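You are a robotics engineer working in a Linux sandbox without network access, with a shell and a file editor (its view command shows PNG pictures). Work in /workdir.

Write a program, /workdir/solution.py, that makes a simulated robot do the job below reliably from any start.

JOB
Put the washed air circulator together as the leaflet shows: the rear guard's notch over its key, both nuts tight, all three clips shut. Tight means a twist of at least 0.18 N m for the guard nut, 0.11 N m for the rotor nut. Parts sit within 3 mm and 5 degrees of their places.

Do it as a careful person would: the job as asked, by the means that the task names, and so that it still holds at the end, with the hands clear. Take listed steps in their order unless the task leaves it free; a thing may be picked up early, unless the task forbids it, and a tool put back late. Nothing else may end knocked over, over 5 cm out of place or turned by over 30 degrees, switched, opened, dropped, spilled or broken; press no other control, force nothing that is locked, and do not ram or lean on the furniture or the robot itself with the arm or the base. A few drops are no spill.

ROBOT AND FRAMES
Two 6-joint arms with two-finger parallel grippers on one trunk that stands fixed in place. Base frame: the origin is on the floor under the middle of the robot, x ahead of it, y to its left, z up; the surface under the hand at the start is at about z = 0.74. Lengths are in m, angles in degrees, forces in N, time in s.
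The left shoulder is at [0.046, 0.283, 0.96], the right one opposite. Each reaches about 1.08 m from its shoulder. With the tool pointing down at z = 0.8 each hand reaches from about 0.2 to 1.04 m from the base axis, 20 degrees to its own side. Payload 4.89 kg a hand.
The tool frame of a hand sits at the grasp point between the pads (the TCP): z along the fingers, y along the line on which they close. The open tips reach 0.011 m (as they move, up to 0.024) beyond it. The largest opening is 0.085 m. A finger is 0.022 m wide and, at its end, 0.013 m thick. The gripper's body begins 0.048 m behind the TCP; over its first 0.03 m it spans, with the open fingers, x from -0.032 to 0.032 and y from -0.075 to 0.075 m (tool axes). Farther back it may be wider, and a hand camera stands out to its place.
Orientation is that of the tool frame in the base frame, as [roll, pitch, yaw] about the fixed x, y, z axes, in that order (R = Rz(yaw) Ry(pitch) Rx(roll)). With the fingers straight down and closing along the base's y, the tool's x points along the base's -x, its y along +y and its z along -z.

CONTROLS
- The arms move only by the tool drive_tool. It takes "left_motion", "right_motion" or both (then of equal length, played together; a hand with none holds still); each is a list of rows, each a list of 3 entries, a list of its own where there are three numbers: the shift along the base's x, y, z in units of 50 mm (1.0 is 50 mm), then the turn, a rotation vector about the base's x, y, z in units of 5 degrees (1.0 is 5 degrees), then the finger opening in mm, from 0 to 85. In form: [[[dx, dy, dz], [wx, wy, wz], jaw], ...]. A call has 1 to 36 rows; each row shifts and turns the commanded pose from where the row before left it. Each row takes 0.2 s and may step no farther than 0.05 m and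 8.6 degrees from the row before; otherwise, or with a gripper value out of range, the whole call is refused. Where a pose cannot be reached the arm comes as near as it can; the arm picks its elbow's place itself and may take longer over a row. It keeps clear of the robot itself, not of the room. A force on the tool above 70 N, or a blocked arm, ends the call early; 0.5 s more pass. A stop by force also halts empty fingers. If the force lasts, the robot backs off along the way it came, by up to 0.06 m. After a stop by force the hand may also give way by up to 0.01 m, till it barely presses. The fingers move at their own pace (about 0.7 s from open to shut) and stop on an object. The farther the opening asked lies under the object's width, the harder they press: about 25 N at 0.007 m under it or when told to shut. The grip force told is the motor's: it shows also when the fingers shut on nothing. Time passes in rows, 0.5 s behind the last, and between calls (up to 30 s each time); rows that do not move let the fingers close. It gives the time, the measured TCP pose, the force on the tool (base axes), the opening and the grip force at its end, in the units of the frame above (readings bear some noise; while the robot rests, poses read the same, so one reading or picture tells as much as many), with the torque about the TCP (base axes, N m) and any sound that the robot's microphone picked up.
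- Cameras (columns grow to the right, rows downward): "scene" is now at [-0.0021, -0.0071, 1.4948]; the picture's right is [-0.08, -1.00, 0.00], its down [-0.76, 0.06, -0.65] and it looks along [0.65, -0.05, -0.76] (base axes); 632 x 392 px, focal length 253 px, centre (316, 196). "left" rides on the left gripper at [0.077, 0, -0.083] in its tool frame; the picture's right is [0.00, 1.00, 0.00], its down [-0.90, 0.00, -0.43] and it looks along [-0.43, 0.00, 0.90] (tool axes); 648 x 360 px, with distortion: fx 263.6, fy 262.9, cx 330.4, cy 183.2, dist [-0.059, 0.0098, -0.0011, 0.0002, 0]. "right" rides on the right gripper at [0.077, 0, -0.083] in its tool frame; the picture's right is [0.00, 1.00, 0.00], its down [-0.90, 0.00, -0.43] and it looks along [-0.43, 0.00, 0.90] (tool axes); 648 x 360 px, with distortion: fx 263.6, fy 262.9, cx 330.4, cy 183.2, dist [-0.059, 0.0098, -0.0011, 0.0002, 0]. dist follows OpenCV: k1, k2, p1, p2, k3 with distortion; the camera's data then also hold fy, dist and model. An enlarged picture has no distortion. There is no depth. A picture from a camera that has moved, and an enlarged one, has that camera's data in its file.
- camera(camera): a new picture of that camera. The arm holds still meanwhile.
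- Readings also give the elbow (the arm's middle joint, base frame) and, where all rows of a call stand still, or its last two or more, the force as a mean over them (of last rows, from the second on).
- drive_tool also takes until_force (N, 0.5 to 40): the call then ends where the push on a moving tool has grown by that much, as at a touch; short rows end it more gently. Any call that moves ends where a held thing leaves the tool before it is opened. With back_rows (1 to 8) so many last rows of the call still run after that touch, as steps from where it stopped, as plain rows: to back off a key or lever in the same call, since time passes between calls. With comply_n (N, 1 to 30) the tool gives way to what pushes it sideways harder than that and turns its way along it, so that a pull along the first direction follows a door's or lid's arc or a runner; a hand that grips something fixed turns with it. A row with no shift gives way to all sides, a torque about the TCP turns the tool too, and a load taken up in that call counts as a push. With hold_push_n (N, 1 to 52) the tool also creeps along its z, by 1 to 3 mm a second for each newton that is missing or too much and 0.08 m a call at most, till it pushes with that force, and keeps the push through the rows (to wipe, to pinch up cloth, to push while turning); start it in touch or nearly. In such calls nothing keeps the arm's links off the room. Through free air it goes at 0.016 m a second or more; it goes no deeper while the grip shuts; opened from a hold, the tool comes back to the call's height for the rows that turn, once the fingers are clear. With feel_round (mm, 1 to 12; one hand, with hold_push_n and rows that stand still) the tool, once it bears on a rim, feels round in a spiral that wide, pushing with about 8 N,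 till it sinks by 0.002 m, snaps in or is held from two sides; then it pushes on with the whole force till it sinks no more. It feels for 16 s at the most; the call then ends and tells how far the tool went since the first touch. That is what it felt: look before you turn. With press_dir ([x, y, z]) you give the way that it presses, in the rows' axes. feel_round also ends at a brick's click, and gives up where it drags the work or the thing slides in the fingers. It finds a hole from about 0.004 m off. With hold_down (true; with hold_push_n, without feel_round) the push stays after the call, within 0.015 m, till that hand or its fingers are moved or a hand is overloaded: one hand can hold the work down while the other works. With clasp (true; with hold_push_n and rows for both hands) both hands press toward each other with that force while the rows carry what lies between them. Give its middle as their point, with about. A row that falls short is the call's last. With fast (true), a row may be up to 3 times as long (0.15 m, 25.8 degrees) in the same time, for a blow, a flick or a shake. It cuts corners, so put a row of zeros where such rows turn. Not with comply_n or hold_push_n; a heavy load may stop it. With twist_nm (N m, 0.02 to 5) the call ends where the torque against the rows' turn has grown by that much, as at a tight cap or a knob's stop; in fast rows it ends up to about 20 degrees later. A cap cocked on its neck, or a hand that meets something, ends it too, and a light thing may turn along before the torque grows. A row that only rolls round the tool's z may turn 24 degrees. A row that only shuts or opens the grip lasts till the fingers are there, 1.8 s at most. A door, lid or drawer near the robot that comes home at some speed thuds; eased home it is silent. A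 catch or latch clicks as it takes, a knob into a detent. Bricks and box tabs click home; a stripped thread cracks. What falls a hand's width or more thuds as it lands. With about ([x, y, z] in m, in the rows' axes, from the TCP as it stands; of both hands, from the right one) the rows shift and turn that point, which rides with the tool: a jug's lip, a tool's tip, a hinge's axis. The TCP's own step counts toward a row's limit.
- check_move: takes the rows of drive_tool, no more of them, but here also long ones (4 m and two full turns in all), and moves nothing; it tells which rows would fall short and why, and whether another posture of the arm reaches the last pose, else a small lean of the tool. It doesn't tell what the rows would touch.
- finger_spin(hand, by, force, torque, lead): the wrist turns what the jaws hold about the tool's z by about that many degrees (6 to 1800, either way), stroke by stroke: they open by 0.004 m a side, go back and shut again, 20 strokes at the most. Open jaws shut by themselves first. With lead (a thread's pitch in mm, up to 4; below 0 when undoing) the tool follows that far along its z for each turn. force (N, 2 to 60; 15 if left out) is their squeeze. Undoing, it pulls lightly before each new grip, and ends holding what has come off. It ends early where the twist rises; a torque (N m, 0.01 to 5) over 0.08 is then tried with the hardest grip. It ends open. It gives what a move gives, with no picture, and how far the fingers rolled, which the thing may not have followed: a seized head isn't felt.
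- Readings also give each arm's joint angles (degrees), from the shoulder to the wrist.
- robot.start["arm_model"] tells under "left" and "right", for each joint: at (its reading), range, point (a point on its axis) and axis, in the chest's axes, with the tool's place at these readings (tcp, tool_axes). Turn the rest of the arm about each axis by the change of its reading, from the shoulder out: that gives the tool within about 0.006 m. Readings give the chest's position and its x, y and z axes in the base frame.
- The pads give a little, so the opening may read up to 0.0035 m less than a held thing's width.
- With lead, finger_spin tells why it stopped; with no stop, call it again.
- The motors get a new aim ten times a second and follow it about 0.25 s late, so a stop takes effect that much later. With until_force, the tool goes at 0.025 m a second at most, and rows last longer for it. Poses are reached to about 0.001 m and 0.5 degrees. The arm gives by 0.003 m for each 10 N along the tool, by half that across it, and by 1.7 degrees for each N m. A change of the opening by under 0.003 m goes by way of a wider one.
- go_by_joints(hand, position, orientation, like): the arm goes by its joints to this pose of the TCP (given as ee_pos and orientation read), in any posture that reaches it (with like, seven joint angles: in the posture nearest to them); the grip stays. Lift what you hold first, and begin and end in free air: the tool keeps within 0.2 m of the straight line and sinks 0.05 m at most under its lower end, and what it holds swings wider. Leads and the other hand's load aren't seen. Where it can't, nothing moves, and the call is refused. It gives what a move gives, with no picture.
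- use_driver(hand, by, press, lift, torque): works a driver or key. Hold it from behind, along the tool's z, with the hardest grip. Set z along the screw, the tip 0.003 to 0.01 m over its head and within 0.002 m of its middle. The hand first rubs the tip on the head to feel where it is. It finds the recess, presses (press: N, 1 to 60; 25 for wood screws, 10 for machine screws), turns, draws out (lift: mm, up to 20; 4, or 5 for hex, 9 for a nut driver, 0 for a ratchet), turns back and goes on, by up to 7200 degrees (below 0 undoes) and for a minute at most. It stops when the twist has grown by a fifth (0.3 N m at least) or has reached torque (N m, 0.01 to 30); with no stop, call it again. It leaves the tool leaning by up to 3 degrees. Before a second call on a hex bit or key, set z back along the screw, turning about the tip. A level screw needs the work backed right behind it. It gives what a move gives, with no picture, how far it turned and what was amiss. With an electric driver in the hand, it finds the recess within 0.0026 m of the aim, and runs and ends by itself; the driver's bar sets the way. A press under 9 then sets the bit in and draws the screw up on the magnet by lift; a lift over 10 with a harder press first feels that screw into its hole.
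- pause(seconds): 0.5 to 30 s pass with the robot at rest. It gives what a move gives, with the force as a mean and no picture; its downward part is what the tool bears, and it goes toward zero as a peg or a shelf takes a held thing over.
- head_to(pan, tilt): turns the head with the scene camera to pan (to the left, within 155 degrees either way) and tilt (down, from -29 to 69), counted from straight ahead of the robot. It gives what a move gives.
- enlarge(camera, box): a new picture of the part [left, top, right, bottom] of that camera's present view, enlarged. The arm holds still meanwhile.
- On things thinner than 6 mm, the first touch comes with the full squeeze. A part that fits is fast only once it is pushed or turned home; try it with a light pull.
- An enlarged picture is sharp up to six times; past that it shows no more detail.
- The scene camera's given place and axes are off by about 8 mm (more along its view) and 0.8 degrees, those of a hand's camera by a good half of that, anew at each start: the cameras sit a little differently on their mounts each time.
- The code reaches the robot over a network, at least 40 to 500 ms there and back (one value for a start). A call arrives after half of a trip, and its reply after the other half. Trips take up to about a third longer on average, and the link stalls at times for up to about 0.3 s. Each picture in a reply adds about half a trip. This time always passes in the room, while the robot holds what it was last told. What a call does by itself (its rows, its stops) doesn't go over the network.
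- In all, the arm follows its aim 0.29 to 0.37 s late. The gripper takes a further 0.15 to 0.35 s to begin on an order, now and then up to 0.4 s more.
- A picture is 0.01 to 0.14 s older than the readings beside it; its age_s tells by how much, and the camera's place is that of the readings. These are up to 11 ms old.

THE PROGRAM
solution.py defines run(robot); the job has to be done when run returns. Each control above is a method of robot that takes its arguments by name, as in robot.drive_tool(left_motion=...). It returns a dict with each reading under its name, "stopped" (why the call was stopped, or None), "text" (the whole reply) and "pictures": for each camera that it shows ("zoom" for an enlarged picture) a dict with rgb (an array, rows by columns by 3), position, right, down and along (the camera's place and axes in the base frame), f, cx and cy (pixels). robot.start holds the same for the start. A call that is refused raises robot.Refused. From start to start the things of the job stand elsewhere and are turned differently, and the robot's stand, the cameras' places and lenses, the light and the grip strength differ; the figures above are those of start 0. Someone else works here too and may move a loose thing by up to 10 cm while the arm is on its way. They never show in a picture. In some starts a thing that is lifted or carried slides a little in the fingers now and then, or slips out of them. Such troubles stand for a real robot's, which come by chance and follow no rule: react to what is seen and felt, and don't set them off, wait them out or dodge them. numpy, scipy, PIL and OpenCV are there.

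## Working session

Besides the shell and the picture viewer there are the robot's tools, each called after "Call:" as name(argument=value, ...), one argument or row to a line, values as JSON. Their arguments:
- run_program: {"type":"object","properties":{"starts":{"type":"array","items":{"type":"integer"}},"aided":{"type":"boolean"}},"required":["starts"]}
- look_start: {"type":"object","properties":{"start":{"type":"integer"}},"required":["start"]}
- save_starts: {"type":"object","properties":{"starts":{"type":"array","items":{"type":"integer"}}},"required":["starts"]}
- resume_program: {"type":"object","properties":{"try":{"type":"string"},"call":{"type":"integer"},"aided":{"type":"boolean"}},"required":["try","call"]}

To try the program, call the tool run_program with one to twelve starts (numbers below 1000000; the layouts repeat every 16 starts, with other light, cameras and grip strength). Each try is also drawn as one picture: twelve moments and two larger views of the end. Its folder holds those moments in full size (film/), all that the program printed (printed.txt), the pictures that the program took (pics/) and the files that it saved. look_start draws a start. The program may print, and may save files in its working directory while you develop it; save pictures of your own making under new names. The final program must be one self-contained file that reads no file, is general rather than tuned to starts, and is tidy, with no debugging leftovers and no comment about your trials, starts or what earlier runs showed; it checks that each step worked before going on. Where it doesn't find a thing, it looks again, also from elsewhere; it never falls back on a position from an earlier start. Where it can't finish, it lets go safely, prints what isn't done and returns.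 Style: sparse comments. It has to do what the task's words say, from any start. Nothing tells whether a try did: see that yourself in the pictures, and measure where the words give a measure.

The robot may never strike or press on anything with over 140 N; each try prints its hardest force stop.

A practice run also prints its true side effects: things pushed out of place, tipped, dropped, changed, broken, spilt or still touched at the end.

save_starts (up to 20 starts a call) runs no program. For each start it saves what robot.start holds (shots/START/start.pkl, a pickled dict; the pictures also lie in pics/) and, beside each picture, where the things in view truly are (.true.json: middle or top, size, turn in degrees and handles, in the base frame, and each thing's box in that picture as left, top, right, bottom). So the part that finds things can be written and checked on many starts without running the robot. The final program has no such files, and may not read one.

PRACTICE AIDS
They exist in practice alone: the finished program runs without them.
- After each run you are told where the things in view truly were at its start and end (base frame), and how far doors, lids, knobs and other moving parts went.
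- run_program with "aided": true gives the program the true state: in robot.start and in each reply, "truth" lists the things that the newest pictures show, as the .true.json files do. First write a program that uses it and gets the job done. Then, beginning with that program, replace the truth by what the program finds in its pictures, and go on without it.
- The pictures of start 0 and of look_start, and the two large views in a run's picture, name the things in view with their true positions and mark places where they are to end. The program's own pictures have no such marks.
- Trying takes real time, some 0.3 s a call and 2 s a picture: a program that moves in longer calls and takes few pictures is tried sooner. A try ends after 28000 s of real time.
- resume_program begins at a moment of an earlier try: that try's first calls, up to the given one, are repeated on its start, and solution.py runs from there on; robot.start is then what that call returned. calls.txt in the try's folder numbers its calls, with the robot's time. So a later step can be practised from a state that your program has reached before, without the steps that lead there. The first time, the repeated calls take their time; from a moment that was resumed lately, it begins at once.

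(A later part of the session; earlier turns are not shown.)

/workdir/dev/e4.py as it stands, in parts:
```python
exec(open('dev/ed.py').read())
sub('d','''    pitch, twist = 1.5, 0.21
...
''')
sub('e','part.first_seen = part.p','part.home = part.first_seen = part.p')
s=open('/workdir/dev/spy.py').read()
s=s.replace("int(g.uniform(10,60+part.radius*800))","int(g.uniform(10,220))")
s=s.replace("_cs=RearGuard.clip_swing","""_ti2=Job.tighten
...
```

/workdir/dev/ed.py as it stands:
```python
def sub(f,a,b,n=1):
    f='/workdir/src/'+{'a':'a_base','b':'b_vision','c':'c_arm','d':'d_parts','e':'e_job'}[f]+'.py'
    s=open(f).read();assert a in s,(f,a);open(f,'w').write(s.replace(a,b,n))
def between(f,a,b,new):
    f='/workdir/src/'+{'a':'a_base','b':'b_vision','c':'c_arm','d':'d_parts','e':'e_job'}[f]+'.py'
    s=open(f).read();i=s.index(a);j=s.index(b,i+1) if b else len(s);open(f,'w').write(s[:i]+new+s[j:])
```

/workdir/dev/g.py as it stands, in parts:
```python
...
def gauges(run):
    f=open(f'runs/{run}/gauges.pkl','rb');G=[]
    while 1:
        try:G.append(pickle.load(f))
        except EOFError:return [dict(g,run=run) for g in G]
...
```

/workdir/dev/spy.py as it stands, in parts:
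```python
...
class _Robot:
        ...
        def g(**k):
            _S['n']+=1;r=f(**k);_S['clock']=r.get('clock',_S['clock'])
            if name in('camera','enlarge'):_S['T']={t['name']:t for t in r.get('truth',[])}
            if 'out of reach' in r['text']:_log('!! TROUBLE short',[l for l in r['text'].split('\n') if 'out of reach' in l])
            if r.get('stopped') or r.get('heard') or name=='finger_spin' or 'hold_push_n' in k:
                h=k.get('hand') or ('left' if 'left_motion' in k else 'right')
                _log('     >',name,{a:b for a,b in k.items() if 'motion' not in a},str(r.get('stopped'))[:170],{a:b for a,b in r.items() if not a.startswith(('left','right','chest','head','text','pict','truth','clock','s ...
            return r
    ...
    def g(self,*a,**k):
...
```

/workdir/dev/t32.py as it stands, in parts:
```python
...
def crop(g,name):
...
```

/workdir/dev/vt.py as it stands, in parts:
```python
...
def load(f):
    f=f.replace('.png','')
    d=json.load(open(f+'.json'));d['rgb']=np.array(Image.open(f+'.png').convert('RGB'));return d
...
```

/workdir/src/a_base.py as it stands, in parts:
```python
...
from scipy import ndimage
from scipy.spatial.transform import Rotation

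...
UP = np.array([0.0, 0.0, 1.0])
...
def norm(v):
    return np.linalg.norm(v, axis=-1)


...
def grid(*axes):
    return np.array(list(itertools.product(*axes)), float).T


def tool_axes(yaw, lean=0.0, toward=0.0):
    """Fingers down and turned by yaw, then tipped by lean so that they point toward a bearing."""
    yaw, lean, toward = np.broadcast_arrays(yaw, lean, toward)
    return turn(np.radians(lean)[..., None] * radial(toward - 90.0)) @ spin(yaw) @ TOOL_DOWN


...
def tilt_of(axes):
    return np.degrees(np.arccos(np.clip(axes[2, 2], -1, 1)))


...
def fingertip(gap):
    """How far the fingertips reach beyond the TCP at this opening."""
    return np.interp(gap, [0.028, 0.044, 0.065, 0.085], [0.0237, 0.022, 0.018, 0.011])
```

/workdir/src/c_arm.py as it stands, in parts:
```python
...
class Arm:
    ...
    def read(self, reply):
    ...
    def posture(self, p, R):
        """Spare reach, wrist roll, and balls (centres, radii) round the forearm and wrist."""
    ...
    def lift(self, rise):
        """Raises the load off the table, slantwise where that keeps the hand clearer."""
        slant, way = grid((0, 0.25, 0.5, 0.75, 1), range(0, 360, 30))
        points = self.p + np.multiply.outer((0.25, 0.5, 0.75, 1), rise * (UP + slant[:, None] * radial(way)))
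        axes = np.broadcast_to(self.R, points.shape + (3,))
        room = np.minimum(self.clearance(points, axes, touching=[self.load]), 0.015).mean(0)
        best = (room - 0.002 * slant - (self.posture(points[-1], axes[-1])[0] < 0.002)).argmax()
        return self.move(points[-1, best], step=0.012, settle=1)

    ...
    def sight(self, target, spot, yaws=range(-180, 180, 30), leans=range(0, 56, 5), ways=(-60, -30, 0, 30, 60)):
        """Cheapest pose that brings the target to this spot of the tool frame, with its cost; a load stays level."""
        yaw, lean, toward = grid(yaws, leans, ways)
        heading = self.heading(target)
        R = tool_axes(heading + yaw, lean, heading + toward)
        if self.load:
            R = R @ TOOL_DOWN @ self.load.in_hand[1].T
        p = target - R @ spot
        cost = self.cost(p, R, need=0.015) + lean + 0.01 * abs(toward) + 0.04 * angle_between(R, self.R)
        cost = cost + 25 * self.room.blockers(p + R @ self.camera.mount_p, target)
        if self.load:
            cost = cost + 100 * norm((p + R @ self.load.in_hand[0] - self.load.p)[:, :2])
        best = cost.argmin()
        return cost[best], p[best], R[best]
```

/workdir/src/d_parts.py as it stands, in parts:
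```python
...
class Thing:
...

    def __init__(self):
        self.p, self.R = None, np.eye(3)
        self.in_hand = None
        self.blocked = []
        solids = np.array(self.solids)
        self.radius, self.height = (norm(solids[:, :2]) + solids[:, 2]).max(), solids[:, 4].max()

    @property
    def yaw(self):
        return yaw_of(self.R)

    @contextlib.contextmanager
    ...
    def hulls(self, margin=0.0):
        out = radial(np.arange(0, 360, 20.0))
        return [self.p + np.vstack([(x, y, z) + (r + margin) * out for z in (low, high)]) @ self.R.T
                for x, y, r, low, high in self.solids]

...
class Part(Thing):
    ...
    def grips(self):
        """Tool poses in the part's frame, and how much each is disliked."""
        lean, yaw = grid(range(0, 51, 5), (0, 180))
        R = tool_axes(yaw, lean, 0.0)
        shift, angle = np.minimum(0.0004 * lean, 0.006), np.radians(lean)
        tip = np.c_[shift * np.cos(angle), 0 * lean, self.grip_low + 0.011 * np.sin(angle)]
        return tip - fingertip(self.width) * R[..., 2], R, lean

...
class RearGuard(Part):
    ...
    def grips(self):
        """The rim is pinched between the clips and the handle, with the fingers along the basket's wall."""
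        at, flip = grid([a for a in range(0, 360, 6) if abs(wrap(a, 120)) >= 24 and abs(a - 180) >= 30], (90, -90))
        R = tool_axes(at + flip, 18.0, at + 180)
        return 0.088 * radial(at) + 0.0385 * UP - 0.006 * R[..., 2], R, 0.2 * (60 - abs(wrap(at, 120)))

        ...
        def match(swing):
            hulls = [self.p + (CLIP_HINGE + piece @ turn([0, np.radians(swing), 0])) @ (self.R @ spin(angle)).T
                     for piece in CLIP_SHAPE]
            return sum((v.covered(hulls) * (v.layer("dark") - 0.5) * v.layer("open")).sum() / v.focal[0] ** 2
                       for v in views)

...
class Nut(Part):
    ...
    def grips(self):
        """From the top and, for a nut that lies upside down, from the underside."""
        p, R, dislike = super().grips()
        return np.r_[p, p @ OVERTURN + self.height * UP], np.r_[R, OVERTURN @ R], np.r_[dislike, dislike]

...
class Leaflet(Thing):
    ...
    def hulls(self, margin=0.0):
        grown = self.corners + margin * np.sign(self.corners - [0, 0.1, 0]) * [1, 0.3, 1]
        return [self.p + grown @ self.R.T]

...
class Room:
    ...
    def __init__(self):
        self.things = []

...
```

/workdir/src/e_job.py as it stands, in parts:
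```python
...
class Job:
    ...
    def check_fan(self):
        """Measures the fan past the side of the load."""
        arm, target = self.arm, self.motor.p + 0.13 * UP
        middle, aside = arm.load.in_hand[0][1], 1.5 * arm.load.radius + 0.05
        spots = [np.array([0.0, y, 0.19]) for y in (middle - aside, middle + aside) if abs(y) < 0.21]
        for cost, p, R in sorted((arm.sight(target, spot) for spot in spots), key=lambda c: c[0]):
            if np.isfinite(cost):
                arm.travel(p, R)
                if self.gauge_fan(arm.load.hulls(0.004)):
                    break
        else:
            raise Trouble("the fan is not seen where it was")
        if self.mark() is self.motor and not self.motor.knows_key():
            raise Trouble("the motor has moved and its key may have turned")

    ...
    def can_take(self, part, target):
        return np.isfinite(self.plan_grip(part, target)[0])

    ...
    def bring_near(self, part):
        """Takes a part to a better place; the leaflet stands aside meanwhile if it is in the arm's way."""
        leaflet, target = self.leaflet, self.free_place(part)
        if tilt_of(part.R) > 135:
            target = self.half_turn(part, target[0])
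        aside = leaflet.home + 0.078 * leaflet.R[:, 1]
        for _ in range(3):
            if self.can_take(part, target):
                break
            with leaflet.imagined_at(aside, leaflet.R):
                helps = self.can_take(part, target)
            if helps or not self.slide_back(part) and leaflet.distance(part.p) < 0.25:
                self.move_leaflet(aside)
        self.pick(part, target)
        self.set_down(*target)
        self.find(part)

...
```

```bash
cd /workdir; python3 - <<'E'
from PIL import Image
import glob
ims=[]
for r in ('060_start189','060_start187','060_start177','060_start184'):
    im=Image.open(f'runs/{r}/film.png');w,h=im.size;print(im.size)
    c=im.crop((0,int(h*.56),w,h));ims.append(c.resize((1100,int(1100*c.size[1]/c.size[0]))))
S=Image.new('RGB',(1100,sum(i.size[1] for i in ims)));y=0
for i in ims:S.paste(i,(0,y));y+=i.size[1]
S.save('pics/m.png')
E
```

```text
(1280, 1000)
(1280, 1000)
(1280, 1000)
(1280, 1000)
```

View /workdir/pics/m.png

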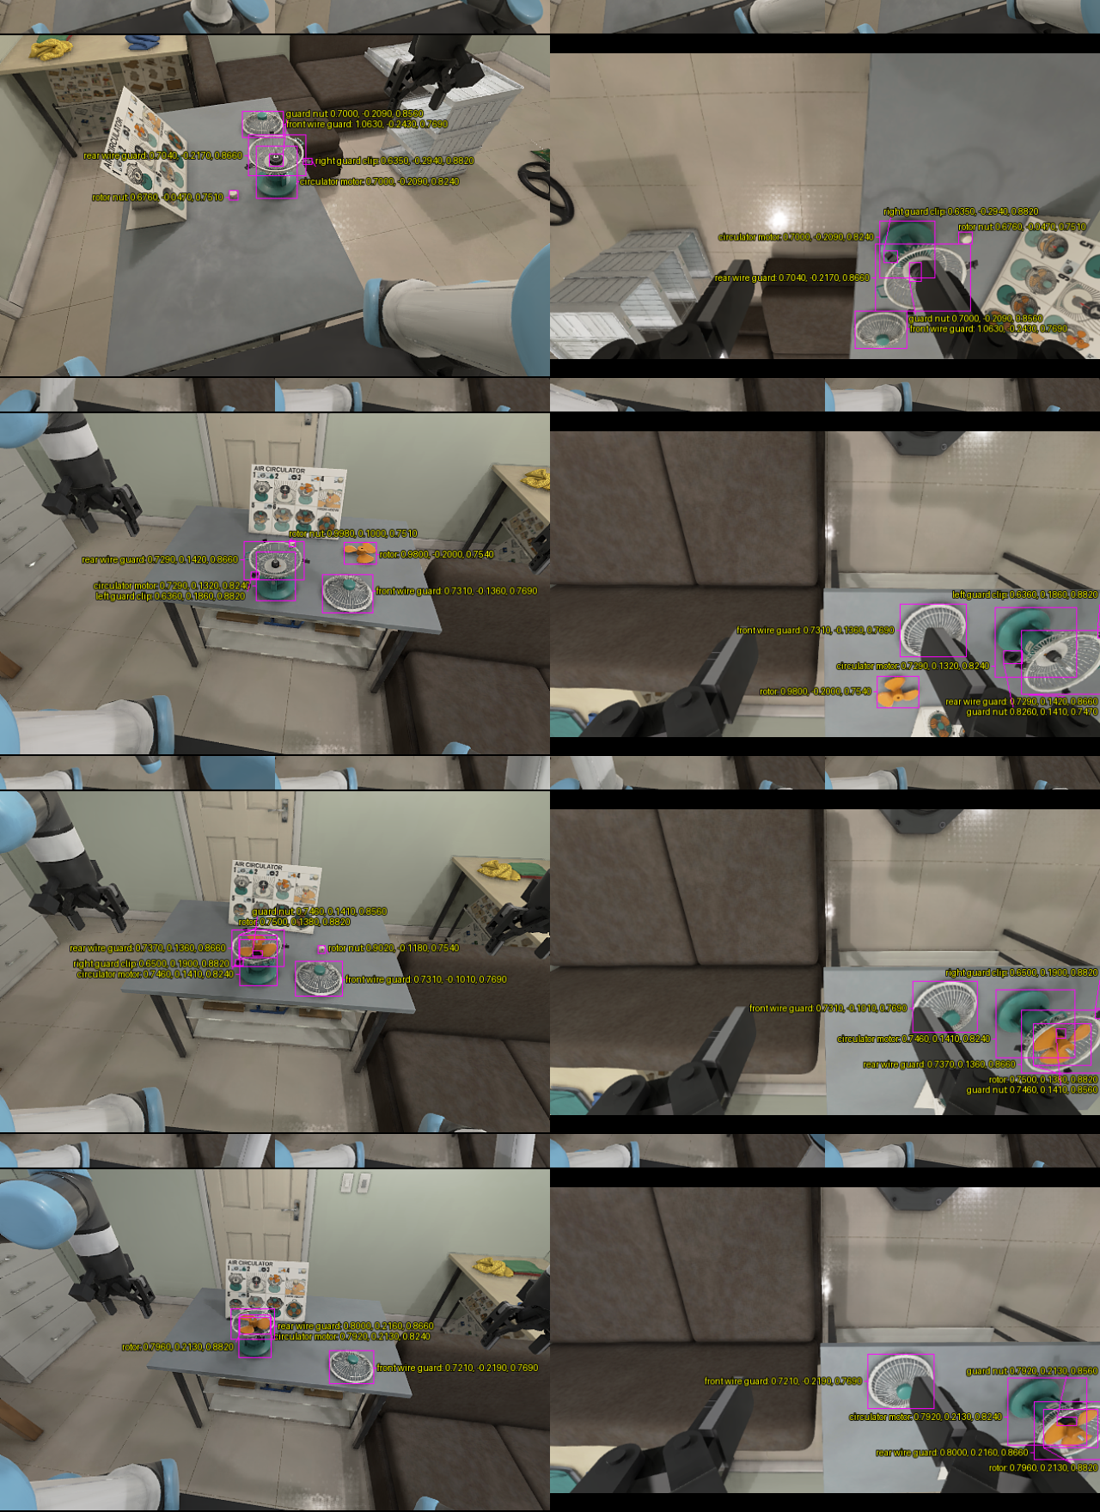

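```bash
cd /workdir; cat > dev/e5.py <<'E'
exec(open('dev/ed.py').read())
sub('a','from scipy.spatial.transform import Rotation','from scipy.spatial import ConvexHull\nfrom scipy.spatial.transform import Rotation')
sub('d','''    def __init__(self):
        self.things = []
''','''    def __init__(self):
        self.things = []
        self.borders = None

    def mark_table(self, points):
        """The table is known to reach at least as far as these points."""
        self.borders = ConvexHull(np.array(points)[:, :2]).equations

    def overhang(self, points):
        return np.maximum((points[..., :2] @ self.borders[:, :2].T + self.borders[:, 2]).max(-1), 0)
''')
sub('e','''            part.home = part.first_seen = part.p
''','''            part.home = part.first_seen = part.p
        self.room.mark_table([self.motor.p, *(part.p for part in self.parts), *self.leaflet.hulls()[0]])
''')
sub('c','''            cost = cost + 100 * norm((p + R @ self.load.in_hand[0] - self.load.p)[:, :2])
''','''            carried = p + R @ self.load.in_hand[0]
            cost = cost + 100 * norm((carried - self.load.p)[:, :2]) + 800 * self.room.overhang(carried)
''')
sub('c','''        best = (room - 0.002 * slant - (self.posture(points[-1], axes[-1])[0] < 0.002)).argmax()
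''','''        outward = self.room.overhang(self.load.p + points[-1] - self.p)
        best = (room - 0.002 * slant - 0.05 * outward - (self.posture(points[-1], axes[-1])[0] < 0.002)).argmax()
''')
sub('e','1.5 * arm.load.radius + 0.05','max(0.16, 1.5 * arm.load.radius + 0.05)')
sub('d','''        """From the top and, for a nut that lies upside down, from the underside."""
        p, R, dislike = super().grips()
''','''        """From the top and, for a nut that has tumbled, from the side or the underside."""
        lean, yaw = grid((70, 90), (0, 180))
        R = tool_axes(yaw, lean, 0.0)
        aside = self.height / 2 * UP + (0.006 - fingertip(self.width)) * R[..., 2], R, lean
        p, R, dislike = map(np.concatenate, zip(super().grips(), aside))
''')
sub('e','''        if tilt_of(part.R) > 135:
            target = self.half_turn''','''        if part.is_small and tilt_of(part.R) > 45 and not self.can_take(part, target):
            target = self.half_turn''')
E
python3 dev/e5.py; cat > dev/t8.py <<'E'
import sys,re;sys.argv=sys.argv[:1]
exec(open('dev/g.py').read())
def prep(run,i):
    job=load(run,i);j1=load(run,1)
    job.room.mark_table([j1.motor.p,*(p.p for p in j1.parts),*j1.leaflet.hulls()[0]]);return job
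if __name__=='__main__':
  for d in sorted(glob.glob('runs/044_*')+glob.glob('runs/036_*')):
    run=d[5:];job=prep(run,1);L=open(d+'/log.txt').read().split('\n');G={g['n']:g for g in gauges(run)};out=[]
    for k,l in enumerate(L):
        if re.match(r' *\d+ +[0-9.]+ lower ',l):
            n=int(l.split()[0]);g=G.get(n);h=[x for x in G.values() if x['held'] and x['n']<n][-1]
            if g is None:continue
            own=h['view']['tool_R'].T@(h['p']-h['view']['tool_p']);c=g['view']['tool_p']+g['view']['tool_R']@own
            out.append(f"{h['name'][:7]}:{job.room.overhang(c)*1e3:.0f}/{(c[2]-.74)*1e3:.0f}")
    print(run,*out)
E
python3 dev/t8.py
```

```text
036_start80 rear gu:0/315 guard n:0/292 rotor:0/260 rotor n:21/290 front g:0/230
036_start81 rear gu:0/315 guard n:84/290 rotor:0/280 rotor n:2/288 front g:135/204
036_start82 rear gu:0/317 guard n:43/287 rotor:0/272 rotor n:96/262 front g:37/217
036_start83 rear gu:74/318 guard n:81/285 rotor:8/271 rotor n:86/282 front g:32/203 front g:0/199
036_start84 rear gu:18/314 rear gu:0/308 guard n:5/265 rotor:0/267 rotor n:0/286 front g:45/205
036_start85 rear gu:0/317 guard n:62/283 rotor:0/266 rotor n:0/290 front g:0/209
036_start86 rear gu:0/315 guard n:16/293 rotor:0/280 rotor n:13/281 front g:0/212
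036_start87 rear gu:0/315 guard n:79/293 rotor:51/276 rotor n:99/269 front g:150/216
044_start112 rear gu:0/316 guard n:0/292 rotor:0/258 rotor n:47/291 front g:0/230
044_start113 rear gu:0/316 guard n:0/290 rotor:0/278 rotor n:0/285 front g:141/206
044_start114 rear gu:0/315 guard n:45/288 rotor:0/272 rotor n:0/289 front g:20/219
044_start115 rear gu:71/317 guard n:23/292 rotor:20/271 rotor n:80/286 front g:16/207
044_start116 rear gu:21/317 guard n:0/279 rotor:0/267 rotor n:0/284 front g:49/205
044_start117 rear gu:0/316 guard n:30/288 rotor:0/265 rotor n:0/291 front g:49/184
044_start118 rear gu:0/316 guard n:19/293 rotor:0/280 rotor n:8/282
044_start119 rear gu:0/315 guard n:81/293 rotor:0/279 rotor n:102/269 front g:162/213
```

```bash
cd /workdir; ls; wc -l src/*.py dev/spy.py; cat build.py
```

```text
build.py
data
dev
dr.sh
fl.sh
lg.sh
mont.py
pics
runs
shots
solution.py
src
src_v1
src_v2
src_v3
src_v4
src_v5
start0
sum.sh
   92 src/a_base.py
  329 src/b_vision.py
  288 src/c_arm.py
  463 src/d_parts.py
  741 src/e_job.py
  169 dev/spy.py
 2082 total
import sys,glob,base64,re,pickle
src='\n\n'.join(open(f).read().rstrip('\n')+'\n' for f in sorted(glob.glob('src/[a-z]_*.py')))
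if len(sys.argv)>1:
    res=None;rand=None;flip=[];tq=0;push=[];drops=[];last=None
    for a in sys.argv[2:]:
        if a.endswith('.pkl'):res=base64.b64encode(open(a,'rb').read()).decode();print('resume call',pickle.load(open(a,'rb'))['n'])
        elif a.startswith('rand='):rand=(a[5:].replace('_',' ').split(','),99)
        elif a.startswith('flip='):flip=a[5:].split(',')
        elif a=='tq':tq=1
        elif ':' in a:push.append((a.split(':')[0],eval(a.split(':')[1])))
        elif '@' in a:drops.append(tuple(map(float,a.split('@'))))
        else:last=int(a)
    names=[n for n in re.findall(r'    def (\w+)\(self',src[src.index('class Job'):]) if n not in('__init__','use','at_fan','watcher','grip_poses','grip_cost','seat_pose','steps','clip_path','glance','circle','outlooks','shift_fan','retreat','easiest_turn','gauge_fan','check_hold','persist','mark','centre_fan','look_at','effort','inspect_fan','make_room','approach','pick','place','check_fan','let_go','mount','ease_on','tighten','shut_clips','inspect','hover','view_clips','clip_swing','is_astray','can_take','half_turn','landing') and not n.startswith('_')]
    src+=f'\n_RESUME={res!r};_LAST={last};_DROPS={drops};_RAND={rand};_PUSH={push};_TQ={tq};_FLIP={flip};_WRAP={names!r}\n'+open('dev/spy.py').read()
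open('solution.py','w').write(src)
compile(src,'solution.py','exec')
```

```bash
cd /workdir; cat src/e_job.py
```

```text
# ---------------------------------------------------------------- the job

STATIONS = [(0.48, 0.25, 1.25, 0), (0.64, 0.16, 1.25, 10), (0.74, 0.3, 1.22, 10)]
AROUND = [dict(yaws=[0]), dict(yaws=[-100]), dict(yaws=[-30], leans=range(25, 56, 5), ways=[-60, -45, -30]),
          dict(yaws=[30], leans=range(25, 56, 5), ways=[60, 45, 30]), dict(yaws=[100])]
TABLE_PLAY = (0.015, 0.015, 0, 0, 0, 0)
FAN_PLAY = (0.004, 0.004, 0.012, 0, 0, 0)
STAND_OFF = 0.07
HOVER = 0.197
AWKWARD = 50.0
TRIES = 9


class Job:
    def __init__(self, robot):
        self.robot, self.room = robot, Room()
        self.arms = [Arm(robot, name, self.room) for name in ("left", "right")]
        self.motor, self.leaflet, self.hazard = Motor(), Leaflet(), Hazard()
        self.parts = [RearGuard(), GuardNut(), Rotor(), RotorNut(), FrontGuard()]
        self.rear, self.guard_nut, self.rotor, self.rotor_nut, self.front = self.parts
        self.room.things = [self.motor, self.leaflet, *self.parts, self.hazard]
        self.fan = [self.motor]
        self.unsafe_places = []

    def use(self, arm):
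        for other in self.arms:
            if other is not arm:
                other.park()
        self.arm = arm
        return arm

    # ------------------------------------------------------------ finding and measuring

    def survey(self):
        views = []
        for arm in self.arms:
            arm.park()
        for x, y, z, lean in STATIONS:
            for arm in self.arms:
                arm.travel([x, y * arm.side, z], tool_axes(0.0, lean, 0.0))
                views.append(arm.camera.shoot())
        return views

    def candidates(self, template, views, skip, count=3):
        """The likeliest places on the table for a template; known things other than those skipped hide the view."""
        hidden = [hull for other in self.room.placed([*skip, self.hazard]) for hull in other.hulls(0.003)]
        chart = Chart(views, hidden)
        peaks = chart.peaks(chart.score(template), count, max(0.04, skip[0].radius))
        return [p for score, p in peaks if score > 0.08]

    def stray_places(self, part, views):
        """The likeliest places, at any height, for a part that has fallen."""
        template = [patch for patch in part.template if patch[0] != "plain"]
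        hidden, peaks, places = self.leaflet.hulls(0.003), [], []
        for level in TABLE + np.arange(0.0, 0.2, 0.012):
            chart = Chart(views, hidden, level=level, witnesses=2.5)
            peaks += chart.peaks(chart.score(template))
        for score, p in sorted(peaks, key=lambda peak: -peak[0]):
            if score > 0.05 and all(norm(p - other) > 0.04 for other in places):
                places.append(p)
        return places[:3]

    def get_bearings(self):
        """Finds everything on the table and corrects both cameras' mounts."""
        views = [View(arm.camera, arm.camera.first) for arm in self.arms]
        for thing in self.room.things:
            thing.p, thing.R = None, np.eye(3)
        for arm in self.arms:
            arm.move([*arm.p[:2], max(arm.p[2], TABLE + 0.42)])
        views += self.survey()
        self.find_motor(views)
        for arm in self.arms:
            self.calibrate(arm)
        if not self.leaflet.locate(views):
            raise Trouble("the leaflet was not found")
        self.leaflet.home = self.leaflet.p
        for part in (self.front, self.rotor, self.rear, self.guard_nut, self.rotor_nut):
            part.p = next(iter(self.candidates(part.template, views, [part], 1)), None)
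        for part in self.parts:
            self.find(part, views)
            part.home = part.first_seen = part.p
        self.room.mark_table([self.motor.p, *(part.p for part in self.parts), *self.leaflet.hulls()[0]])

    def find_motor(self, views):
        """Also takes the table's colour round the motor as each camera's grey, and finds the leaflet roughly."""
        own = [[view for view in views if view.camera is arm.camera] for arm in self.arms]
        for arm, seen in zip(self.arms, own):
            arm.camera.grey = np.median([view.rgb for view in seen], (0, 1, 2)).astype(np.float32)
        places = self.candidates(self.motor.template, views, [self.motor], 1)
        if not places:
            raise Trouble("the motor was not found")
        self.motor.p = places[0]
        for arm, seen in zip(self.arms, own):
            arm.camera.grey = table_colour(seen, self.motor.p)
        for view in views:
            view.layers.clear()
        if not self.leaflet.locate(views):
            raise Trouble("the leaflet was not found")

    def circle(self, arm, target, depth):
        """Takes the arm's camera round a point, and stops at each place."""
        self.use(arm)
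        for options in AROUND:
            cost, p, R = arm.sight(target, np.array([0.0, 0.0, depth]), **options)
            if np.isfinite(cost):
                arm.travel(p, R, jaw=85)
                yield arm.camera

    def calibrate(self, arm):
        """Measures the bare motor, its key and the camera's mount from several sides."""
        motor = self.motor
        views = [camera.enlarge(motor.outline(0.012)) for camera in self.circle(arm, motor.p + 0.125 * UP, 0.12)]
        if len(views) < 3:
            raise Trouble("the motor cannot be seen from enough sides")
        p, _, shares, fix = fit(views, motor.edges[:2], motor.p, motor.R, reach=0.016, calibrate=True)
        if shares.min() < 0.5:
            raise Trouble("the motor is not where it was")
        arm.camera.fix = fix
        motor.p = fit(views, motor.edges, p, motor.R, reach=0.002)[0]
        if not motor.find_key(views):
            raise Trouble("the motor's key was not found")

    def at_fan(self, part):
        return part.p[2] > TABLE + 0.08

    def is_astray(self, part):
        """Whether the part lies askew, or on something away from the shaft."""
        return tilt_of(part.R) > 8 or part.p[2] > TABLE + 0.006 and norm((part.p - self.motor.p)[:2]) > 0.015

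    def glance(self, part, swing=15.0):
        """Measures a part from where the hand is."""
        view = self.arm.camera.enlarge(part.outline(0.016))
        if self.at_fan(part):
            return part.gauge(view, FAN_PLAY, part.fan_doubt, swing=swing)
        return part.gauge(view, TABLE_PLAY, ON_TABLE, swing=swing)

    def look_at(self, target, spot):
        """Brings the camera that suits best to where the target is at this spot of its tool frame."""
        choices = [(arm, *arm.sight(target, spot)) for arm in self.arms]
        arm, cost, p, R = min(choices, key=lambda choice: choice[1] + 10 * (choice[0] is not self.arm))
        if np.isfinite(cost):
            self.use(arm).travel(p, R, jaw=85)
        return np.isfinite(cost)

    def inspect(self, part):
        middle = part.p + part.height / 2 * UP
        spots = (part.spot + [0, 0, back] for back in (0, 0.09, 0.18, 0.27))
        seen = any(itertools.islice((self.glance(part, 180.0) for spot in spots if self.look_at(middle, spot)), 2))
        if seen and self.at_fan(part) and self.is_astray(part):
            return self.inspect_stray(part)
        return seen

    def inspect_stray(self, part):
        """Measures a part that may lie askew from several sides."""
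        middle = part.p + part.height / 2 * UP
        depth = max(part.spot[2] + 0.04, 0.0 if self.hazard.p is None else TABLE + 0.32 - middle[2])
        if not self.look_at(middle, np.array([0.0, 0.0, depth])):
            return False
        found = part.seek([camera.enlarge(part.outline(0.025)) for camera in self.circle(self.arm, middle, depth)])
        if not self.at_fan(part) and not self.is_astray(part):
            part.p, part.R = on_table(part.p), spin(part.yaw)
        return found

    def outlooks(self, near):
        """Sets of pictures: from over a place, from round it, then of the whole table."""
        if near is not None:
            near = on_table(near)
            if self.look_at(near, np.array([0.0, 0.0, 0.36])):
                yield [self.arm.camera.shoot()]
            yield [camera.shoot() for camera in self.circle(self.arm, near, 0.3)]
        yield self.survey()

    def find(self, part, views=None):
        near = part.p
        if near is not None and (self.inspect(part) or tilt_of(part.R) > 8 and self.inspect_stray(part)):
            return
        part.p = None
        for views in itertools.chain([views] if views else [], self.outlooks(near)):
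            for p in self.candidates(part.template, views, [part]):
                part.p, part.R = p, np.eye(3)
                if self.inspect(part):
                    return
            for p in self.stray_places(part, views) if len(views) > 2 else ():
                part.p, part.R = p, np.eye(3)
                if self.inspect_stray(part):
                    return
            part.p = None
        raise Trouble(f"the {part.name} was not found")

    def mark(self):
        """The piece by which the fan is measured."""
        return next(thing for thing in (self.front, self.rear, self.motor) if thing in self.fan)

    def centre_fan(self, p):
        for thing in self.fan:
            thing.p = np.append(p[:2], thing.p[2])

    def gauge_fan(self, hidden=(), swing=15.0):
        """Measures the fan from where the hand is; gives the picture, or None if the fan is not there."""
        mark = self.mark()
        view = self.arm.camera.enlarge((self.rear if mark is self.front else mark).outline(0.016)).hide(hidden)
        if not mark.gauge(view, TABLE_PLAY, ON_TABLE, swing=swing):
            return None
        self.centre_fan(mark.p)
        if mark is self.front:
            self.rear.follow_clips(view, swing)
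        return view

    def inspect_fan(self, swing=15.0):
        mark = self.mark()
        spot = mark.spot if mark is self.motor else self.rear.spot
        return self.gauge_fan(swing=swing) if self.look_at(self.motor.p + 0.13 * UP, spot) else None

    def find_fan(self):
        bare = self.mark() is self.motor
        template = self.motor.template if bare else self.rear.on_motor
        before = self.motor.p
        searches = (self.candidates(template, views, self.fan) for views in self.outlooks(before))
        for p in itertools.chain([before], itertools.chain.from_iterable(searches)):
            self.centre_fan(p)
            if self.inspect_fan(60.0):
                break
            self.centre_fan(before)
        else:
            return False
        if bare:
            with contextlib.suppress(Trouble):
                self.calibrate(self.arm)
        return not bare or self.motor.knows_key()

    def check_fan(self):
        """Measures the fan past the side of the load."""
        arm, target = self.arm, self.motor.p + 0.13 * UP
        middle, aside = arm.load.in_hand[0][1], max(0.16, 1.5 * arm.load.radius + 0.05)
        spots = [np.array([0.0, y, 0.19]) for y in (middle - aside, middle + aside) if abs(y) < 0.21]
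        for cost, p, R in sorted((arm.sight(target, spot) for spot in spots), key=lambda c: c[0]):
            if np.isfinite(cost):
                arm.travel(p, R)
                if self.gauge_fan(arm.load.hulls(0.004)):
                    break
        else:
            raise Trouble("the fan is not seen where it was")
        if self.mark() is self.motor and not self.motor.knows_key():
            raise Trouble("the motor has moved and its key may have turned")

    def check_hold(self):
        """Measures how the load sits in the fingers."""
        arm, part = self.arm, self.arm.load
        if not arm.holds():
            raise Trouble(f"the {part.name} has left the fingers")
        closing = unit(arm.R[:, 1] * [1, 1, 0])
        frame = np.c_[np.cross(closing, UP), closing, UP]
        pinch = arm.p + (fingertip(arm.gap) - 0.008) * arm.R[:, 2]
        if part.gauge(arm.camera.enlarge(part.outline()), part.hold_play, part.hold_doubt, frame, pinch):
            arm.take(part)

    # ------------------------------------------------------------ picking up and setting down

    def grip_poses(self, part, p, R):
        """Tool poses for each of the part's grips (rows) at each turn that it allows (columns)."""
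        own_p, own_R, _ = part.grips()
        axes = R @ part.turns
        return p + np.einsum("tij,gj->gti", axes, own_p), axes[None] @ own_R[:, None]

    def grip_cost(self, arm, p, R, jaw, touching):
        options = dict(gap=jaw / 1000, touching=touching, with_load=False)
        cost = arm.cost(p, R, **options) + 0.3 * arm.cost(p - STAND_OFF * R[..., 2], R, **options)
        lowest = p[..., 2] - abs(R[..., 2, :]) @ [0.011, jaw / 2000 + 0.006, fingertip(jaw / 1000)]
        return np.where(lowest > TABLE + 0.001, cost, np.inf)

    def seat_pose(self, part):
        return self.motor.p + part.rest * UP, self.motor.R if part is self.rear else np.eye(3)

    def plan_grip(self, part, target, upright=False):
        """The cost, the arm and the grip that suit both picking the part up and setting it down at the target."""
        def costs(arm, p, R):
            touching = [part, self.rear, *self.fan] if p[2] > TABLE + 0.08 else [part]
            with part.imagined_at(p, R):
                return self.grip_cost(arm, *self.grip_poses(part, p, R), part.jaw, touching)

        dislike = part.grips()[2]
        dislike = np.where(upright & (dislike > 0), np.inf, dislike)
        axes = self.grip_poses(part, part.p, part.R)[1]
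        shunned = sum(4 * np.maximum(35 - angle_between(axes, R), 0) for R in part.blocked)
        choices = []
        for arm in self.arms:
            cost = costs(arm, part.p, part.R) + shunned + (costs(arm, *target).min(1) + dislike)[:, None]
            choices.append((cost.min() + 5 * (arm is not self.arm), arm, np.unravel_index(cost.argmin(), cost.shape)))
        return min(choices, key=lambda choice: choice[0])

    def can_take(self, part, target):
        return np.isfinite(self.plan_grip(part, target)[0])

    def approach(self, part, target, upright=False):
        """Brings the open fingers round the part, after a look from just above it."""
        for _ in range(3):
            cost, arm, index = self.plan_grip(part, target, upright)
            if not np.isfinite(cost):
                raise Trouble(f"the {part.name} is out of reach")
            planned, R = (pose[index] for pose in self.grip_poses(part, part.p, part.R))
            self.use(arm).travel(planned - STAND_OFF * R[:, 2], R, jaw=part.jaw)
            if not self.glance(part):
                raise Trouble(f"the {part.name} is not where it was")
            p, R = (pose[index] for pose in self.grip_poses(part, part.p, part.R))
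            if norm(p - planned) < 0.004:
                break
        arm.move(p - 0.045 * R[:, 2], R)
        if not arm.move(p, R, step=0.004, until_force=3) and norm(arm.p - p) > 0.003:
            part.blocked.append(R)
            raise Trouble(f"the hand met something at the {part.name}")
< truncated lines 312-409 >
... arm in self.arms])
            if not np.isfinite(costs.min()):
                break
            side, flip = np.unravel_index(costs.argmin(), costs.shape)
            arm, p, R = self.use(self.arms[side]), points[flip], axes[flip]
            arm.travel(p - STAND_OFF * R[:, 2], R, jaw=60)
            if arm.move(p, R, step=0.004, until_force=2):
                arm.grip(0)
                there = p + goal - leaflet.p
                if 0.0015 < arm.gap < 0.007 and arm.move(p + 0.007 * UP, R, step=0.002):
                    arm.move(there + 0.007 * UP, R, step=0.004, until_force=8)
                    arm.move([*arm.p[:2], p[2]], R, step=0.002)
                    leaflet.p = leaflet.p + (arm.p - p) * [1, 1, 0]
                arm.grip(60)
            self.retreat()
            leaflet.locate(self.survey())
        if norm(goal - leaflet.p) >= 0.012:
            raise Trouble("the leaflet could not be moved")

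    def slide_back(self, part):
        """Draws a part that no grip reaches toward its first place, under the closed fingertips; False if it can't."""
        way = unit(part.first_seen - on_table(part.p))
        lengths = np.arange(0.01, min(0.12, norm(part.first_seen - part.p) + 0.02), 0.01)
        centres = part.p + 0.01 * UP + lengths[:, None, None] * way
        length = 0.01 * np.cumprod(self.room.clearance(centres, part.radius, [part], table=False) > 0.003).sum()
        if length < 0.02 or not way.any() or self.is_astray(part):
            return False
        roll, lean, toward = grid(range(0, 360, 45), (40, 55), part.yaw + np.arange(0, 360, 15))
        flats = (part.flats @ part.R.T)[:, None]
        R = np.tile(tool_axes(toward + roll, lean, toward), (len(flats), 1, 1, 1))
        lowest_edge = np.clip(-4 * R[..., 2, :], -1, 1) * [0.011, 0.009, 0] + [0, 0, fingertip(0.0)]
        p = part.p + flats - dot(R, lowest_edge[..., None, :])
        costs = np.array([sum(self.grip_cost(arm, p + t * length * way, R, 0, [part]) for t in (0, 0.5, 1))
                          for arm in self.arms])
        askance = norm(flats[..., :2]) + dot(flats, radial(toward))
        costs += 50 * abs(R[..., 2, 1]) - 5 * lean + 1e5 * askance * (part is self.front) - 1500 * flats @ way
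        if not np.isfinite(costs.min()):
            return False
        side, *index = np.unravel_index(costs.argmin(), costs.shape)
        arm, p, R = self.use(self.arms[side]), p[tuple(index)], R[tuple(index)]
        arm.travel(p - STAND_OFF * R[:, 2], R, jaw=0)
        arm.move(p + 0.008 * UP, R, step=0.01, until_force=3)
        if not arm.move(p - 0.007 * UP, R, step=0.002, until_force=2):
            arm.slide(length * way)
            part.p = part.p + length * way
        arm.move(arm.p + 0.012 * UP)
        self.retreat()
        self.find(part)
        return True

    def half_turn(self, part, place):
        """The wrist can turn a nut over only by way of its side; this is the best such pose."""
        def effort(pose):
            first = self.plan_grip(part, pose)[0]
            with part.imagined_at(*pose):
                return first + self.plan_grip(part, (place, np.eye(3)))[0]

        return min((part.standing(place, R @ turn([0.0, np.pi / 2, 0.0])) for R in TURNS[::9]), key=effort)

    def bring_near(self, part):
        """Takes a part to a better place; the leaflet stands aside meanwhile if it is in the arm's way."""
        leaflet, target = self.leaflet, self.free_place(part)
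        if part.is_small and tilt_of(part.R) > 45 and not self.can_take(part, target):
            target = self.half_turn(part, target[0])
        aside = leaflet.home + 0.078 * leaflet.R[:, 1]
        for _ in range(3):
            if self.can_take(part, target):
                break
            with leaflet.imagined_at(aside, leaflet.R):
                helps = self.can_take(part, target)
            if helps or not self.slide_back(part) and leaflet.distance(part.p) < 0.25:
                self.move_leaflet(aside)
        self.pick(part, target)
        self.set_down(*target)
        self.find(part)

    def set_upright(self, part):
        for _ in range(3):
            if self.is_astray(part):
                self.bring_near(part)

    def make_room(self, part):
        if self.effort(part) > AWKWARD:
            self.bring_near(part)
        self.move_leaflet(self.leaflet.home)

    # ------------------------------------------------------------ mounting

    def lower(self, part, R):
        """Lowers the load onto the fan; True once it rests where it should."""
        arm = self.arm

        def pose(height, twist=0.0):
            return arm.holding(self.motor.p + height * UP, R @ spin(twist))

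        def seated():
            return part.p[2] - TABLE < part.rest + 0.002 and tilt_of(part.R) < 3

        arm.travel(*pose(HOVER))
        self.check_hold()
        arm.move(*pose(max(part.entry, SHAFT_TOP) + 0.008), step=0.004)
        if part.entry < SHAFT_TOP:
            if not arm.move(*pose(part.entry + 0.008), step=0.004, until_force=3):
                return False
            self.check_hold()
        arm.move(*pose(part.entry + 0.004), step=0.002)
        if part is self.rear:
            self.ease_on(*pose(part.rest))
            self.check_hold()
            if not seated() and part.p[2] - TABLE < part.rest + 0.004:
                # The plate rests on the key: a small turn each way lets the notch drop over it.
                for twist in (4.0, -4.0, 0.0):
                    arm.move(*pose(part.rest - 0.0005, twist), step=0.002, until_force=2)
                self.check_hold()
            return seated()
        arm.move(*pose(part.rest - 0.002), step=0.002, until_force=3)
        if arm.holds() and not seated():
            arm.feel_in()
            arm.move(arm.p - (part.p[2] - TABLE - part.rest + 0.002) * UP, step=0.002, until_force=3)
        return arm.holds() and seated()

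    def ease_on(self, p, R):
        """Goes down to this pose and gives way to the side that the load is pushed to."""
        arm = self.arm
        free = arm.feel()
        for _ in range(6):
            if arm.move(p, R, step=0.002, until_force=2):
                return
            push = (arm.feel() - free) * [1, 1, 0]
            if norm(push) > 0.7:
                p = p + 0.0007 * unit(push)
                arm.move([*p[:2], arm.p[2] + 0.0005], R)

    def place(self, part):
        for attempt in range(4):
            self.check_fan()
            seat, R = self.seat_pose(part)
            if part is not self.rear:
                R = self.easiest_turn(seat, TURNS, self.fan, 25.0 * attempt)
            if R is None:
                raise Trouble(f"the {part.name} sits too crooked in the fingers")
            if self.lower(part, R):
                self.let_go()
                return
            self.hover()
            self.check_hold()
        raise Trouble(f"the {part.name} does not go on")

    def sits(self, part):
        """Whether the part, as last measured, is at its place on the fan."""
        p, R = self.seat_pose(part)
        off = part.p - p
        turned = abs(wrap(part.yaw - yaw_of(R))) if part is self.rear else 0.0
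        return norm(off[:2]) < 0.007 and off[2] < 0.0025 and tilt_of(part.R) < 3 and turned < 3

    def mount(self, part):
        if not self.sits(part):
            if part is self.front and not self.at_fan(part):
                self.open_clips()
            if not self.can_take(part, self.seat_pose(part)):
                self.bring_near(part)
            self.pick(part, self.seat_pose(part))
            self.place(part)
            if not (self.glance(part) and self.sits(part)):
                raise Trouble(f"the {part.name} is not seen at its place")
        if part is self.guard_nut and part.p[2] - TABLE < part.rest - 0.0025:
            self.bring_near(part)
            part.overturn()
            self.set_upright(part)
            raise Trouble("the guard nut slid over its thread and had to be turned over")
        self.fan.append(part)
        self.centre_fan(self.mark().p)
        part.R = spin(part.yaw)

    def spin_nut(self, nut, by):
        """Turns the nut and looks at it; True if the twist rose to the nut's torque."""
        arm = self.approach(nut, (nut.p, nut.R), upright=True)
        firm = arm.spin(by=by, lead=nut.pitch if by > 0 else -nut.pitch, torque=nut.twist if by > 0 else 0.4)
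        arm.grip(nut.jaw)
        self.retreat()
        if not self.glance(nut):
            raise Trouble(f"the {nut.name} is not seen on the fan")
        return firm

    def tighten(self, nut):
        for _ in range(6):
            if self.spin_nut(nut, 900):
                if nut.p[2] - TABLE < nut.seat + 0.003:
                    return
                self.spin_nut(nut, -900)
        raise Trouble(f"the {nut.name} is not tight")

    # ------------------------------------------------------------ clips

    def view_clips(self):
        view = self.inspect_fan()
        if not view:
            raise Trouble("the fan is not where it was")
        return view

    def clip_swing(self, view, angle, expected):
        """How far a clip is swung up; where the one view doesn't show what is expected, more are taken."""
        if abs(self.rear.clip_swing([view], angle) - expected) <= (0 if expected else 20):
            return expected
        around = self.circle(self.arm, self.motor.p + 0.14 * UP, 0.22)
        return self.rear.clip_swing([view] + [camera.enlarge(self.rear.outline(0.016)) for camera in around], angle)

    def clip_path(self, angle, swings, lean, flip):
        """Tool poses that take the clip at this angle of the rear guard through these swings about its hinge."""
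        way = self.rear.yaw + angle
        R, out, a = tool_axes(way + flip, lean, way), radial(way), np.radians(swings)[:, None]
        tip = self.rear.p + 0.102 * out + 0.0315 * UP + 0.019 * (out * np.cos(a) + UP * np.sin(a))
        return tip - fingertip(0.016) * R[:, 2], np.tile(R, (len(a), 1, 1))

    def swing_clip(self, angle, start, end):
        choices = []
        for arm, lean, flip in itertools.product(self.arms, range(0, 31, 5), (0, 180)):
            p, R = self.clip_path(angle, np.linspace(start, end, 12), lean, flip)
            cost = self.grip_cost(arm, p, R, 32, self.fan).max() + 2 * lean + 5 * (arm is not self.arm)
            choices.append((cost, arm, p, R))
        cost, arm, p, R = min(choices, key=lambda choice: choice[0])
        if not np.isfinite(cost):
            raise Trouble("a clip is out of reach")
        self.use(arm).travel(p[0] - STAND_OFF * R[0, :, 2], R[0], jaw=32)
        arm.move(p[0] - 0.04 * R[0, :, 2], R[0])
        if arm.move(p[0], R[0], step=0.003, until_force=3):
            arm.grip(14)
            arm.follow(p[1:], R[1:], settle=2)
            arm.grip(32)
        self.retreat()

    def open_clips(self):
        """Swings back any clip that would be in the front guard's way."""
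        for _ in range(5):
            view = self.view_clips()
            swing, angle = max((self.clip_swing(view, angle, 0), angle) for angle in CLIP_TURNS)
            if swing < 50:
                return
            self.swing_clip(angle, swing, 5)
        raise Trouble("a clip is in the front guard's way")

    def shut_clips(self):
        for attempt in range(8):
            view = self.view_clips()
            for angle in np.roll(CLIP_TURNS, attempt):
                hooked = self.rear.is_hooked(view, angle)
                swing = self.clip_swing(view, angle, 90 if hooked else 0)
                if swing < 90 or not hooked:
                    self.swing_clip(angle, min(swing, 70), 88)
                    break
            else:
                return
        raise Trouble("a clip is not shut")

    # ------------------------------------------------------------ the whole

    def empty_hand(self):
        arm, part = self.arm, self.arm.load
        if part:
            arm.drive(arm.still(4))
            off_shaft = norm((part.p - self.motor.p)[:2])
            if arm.holds() and (off_shaft > 0.03 or self.hover()):
                self.set_down(part.home, np.eye(3))
                return
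            self.let_go()
            if self.at_fan(part) and not part.is_small and off_shaft < part.radius + 0.11:
                self.hazard.p = on_table(part.p)
            part.p = on_table(part.p) if off_shaft > 0.03 else self.seat_pose(part)[0]
            part.R = spin(part.yaw)
        elif arm.clearance(arm.p, arm.R) < 0.004:
            arm.grip(min(85.0, max(arm.jaw, 1000 * arm.gap + 16)))
            self.retreat()

    def recover(self, part):
        """Empties the hand, then finds the fan and the part again."""
        self.empty_hand()
        loose = part and part not in self.fan
        seen = loose and part.p is not None and self.at_fan(part) and self.inspect(part)
        fan_known = seen or self.find_fan()
        if loose and not seen:
            self.find(part)
        self.hazard.p = None
        if loose and self.is_astray(part):
            self.set_upright(part)
            fan_known = self.find_fan()
        if not fan_known:
            raise Trouble("the fan was not found")

    def persist(self, step, part=None):
        for attempt in itertools.count(1):
            try:
                if attempt > 1 and step != self.get_bearings:
                    self.recover(part)
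                return step(part) if part else step()
            except Trouble as trouble:
                if attempt >= TRIES:
                    raise
                print(f"Looking again, because {trouble}.")

    def steps(self):
        return [("finding the parts", self.get_bearings, None),
                *((f"{part.name} within reach", self.make_room, part) for part in self.parts[1:]),
                ("rear guard on", self.mount, self.rear),
                ("guard nut on", self.mount, self.guard_nut),
                ("guard nut tight", self.tighten, self.guard_nut),
                ("rotor on", self.mount, self.rotor),
                ("rotor nut on", self.mount, self.rotor_nut),
                ("rotor nut tight", self.tighten, self.rotor_nut),
                ("front guard on", self.mount, self.front),
                ("clips shut", self.shut_clips, None)]

    def stand_clear(self):
        try:
            self.empty_hand()
            if self.leaflet.home is not None:
                self.move_leaflet(self.leaflet.home)
            for arm in self.arms:
                arm.park()
        except (Trouble, self.robot.Refused) as trouble:
            print(f"Clearing away is not done: {trouble}.")


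def run(robot):
    job = Job(robot)
    steps = job.steps()
    try:
        while steps:
            job.persist(*steps[0][1:])
            steps.pop(0)
        print("The air circulator is assembled.")
    except (Trouble, robot.Refused) as trouble:
        print(f"Stopped, because {trouble}. Not done: {', '.join(step[0] for step in steps)}.")
    job.stand_clear()
```

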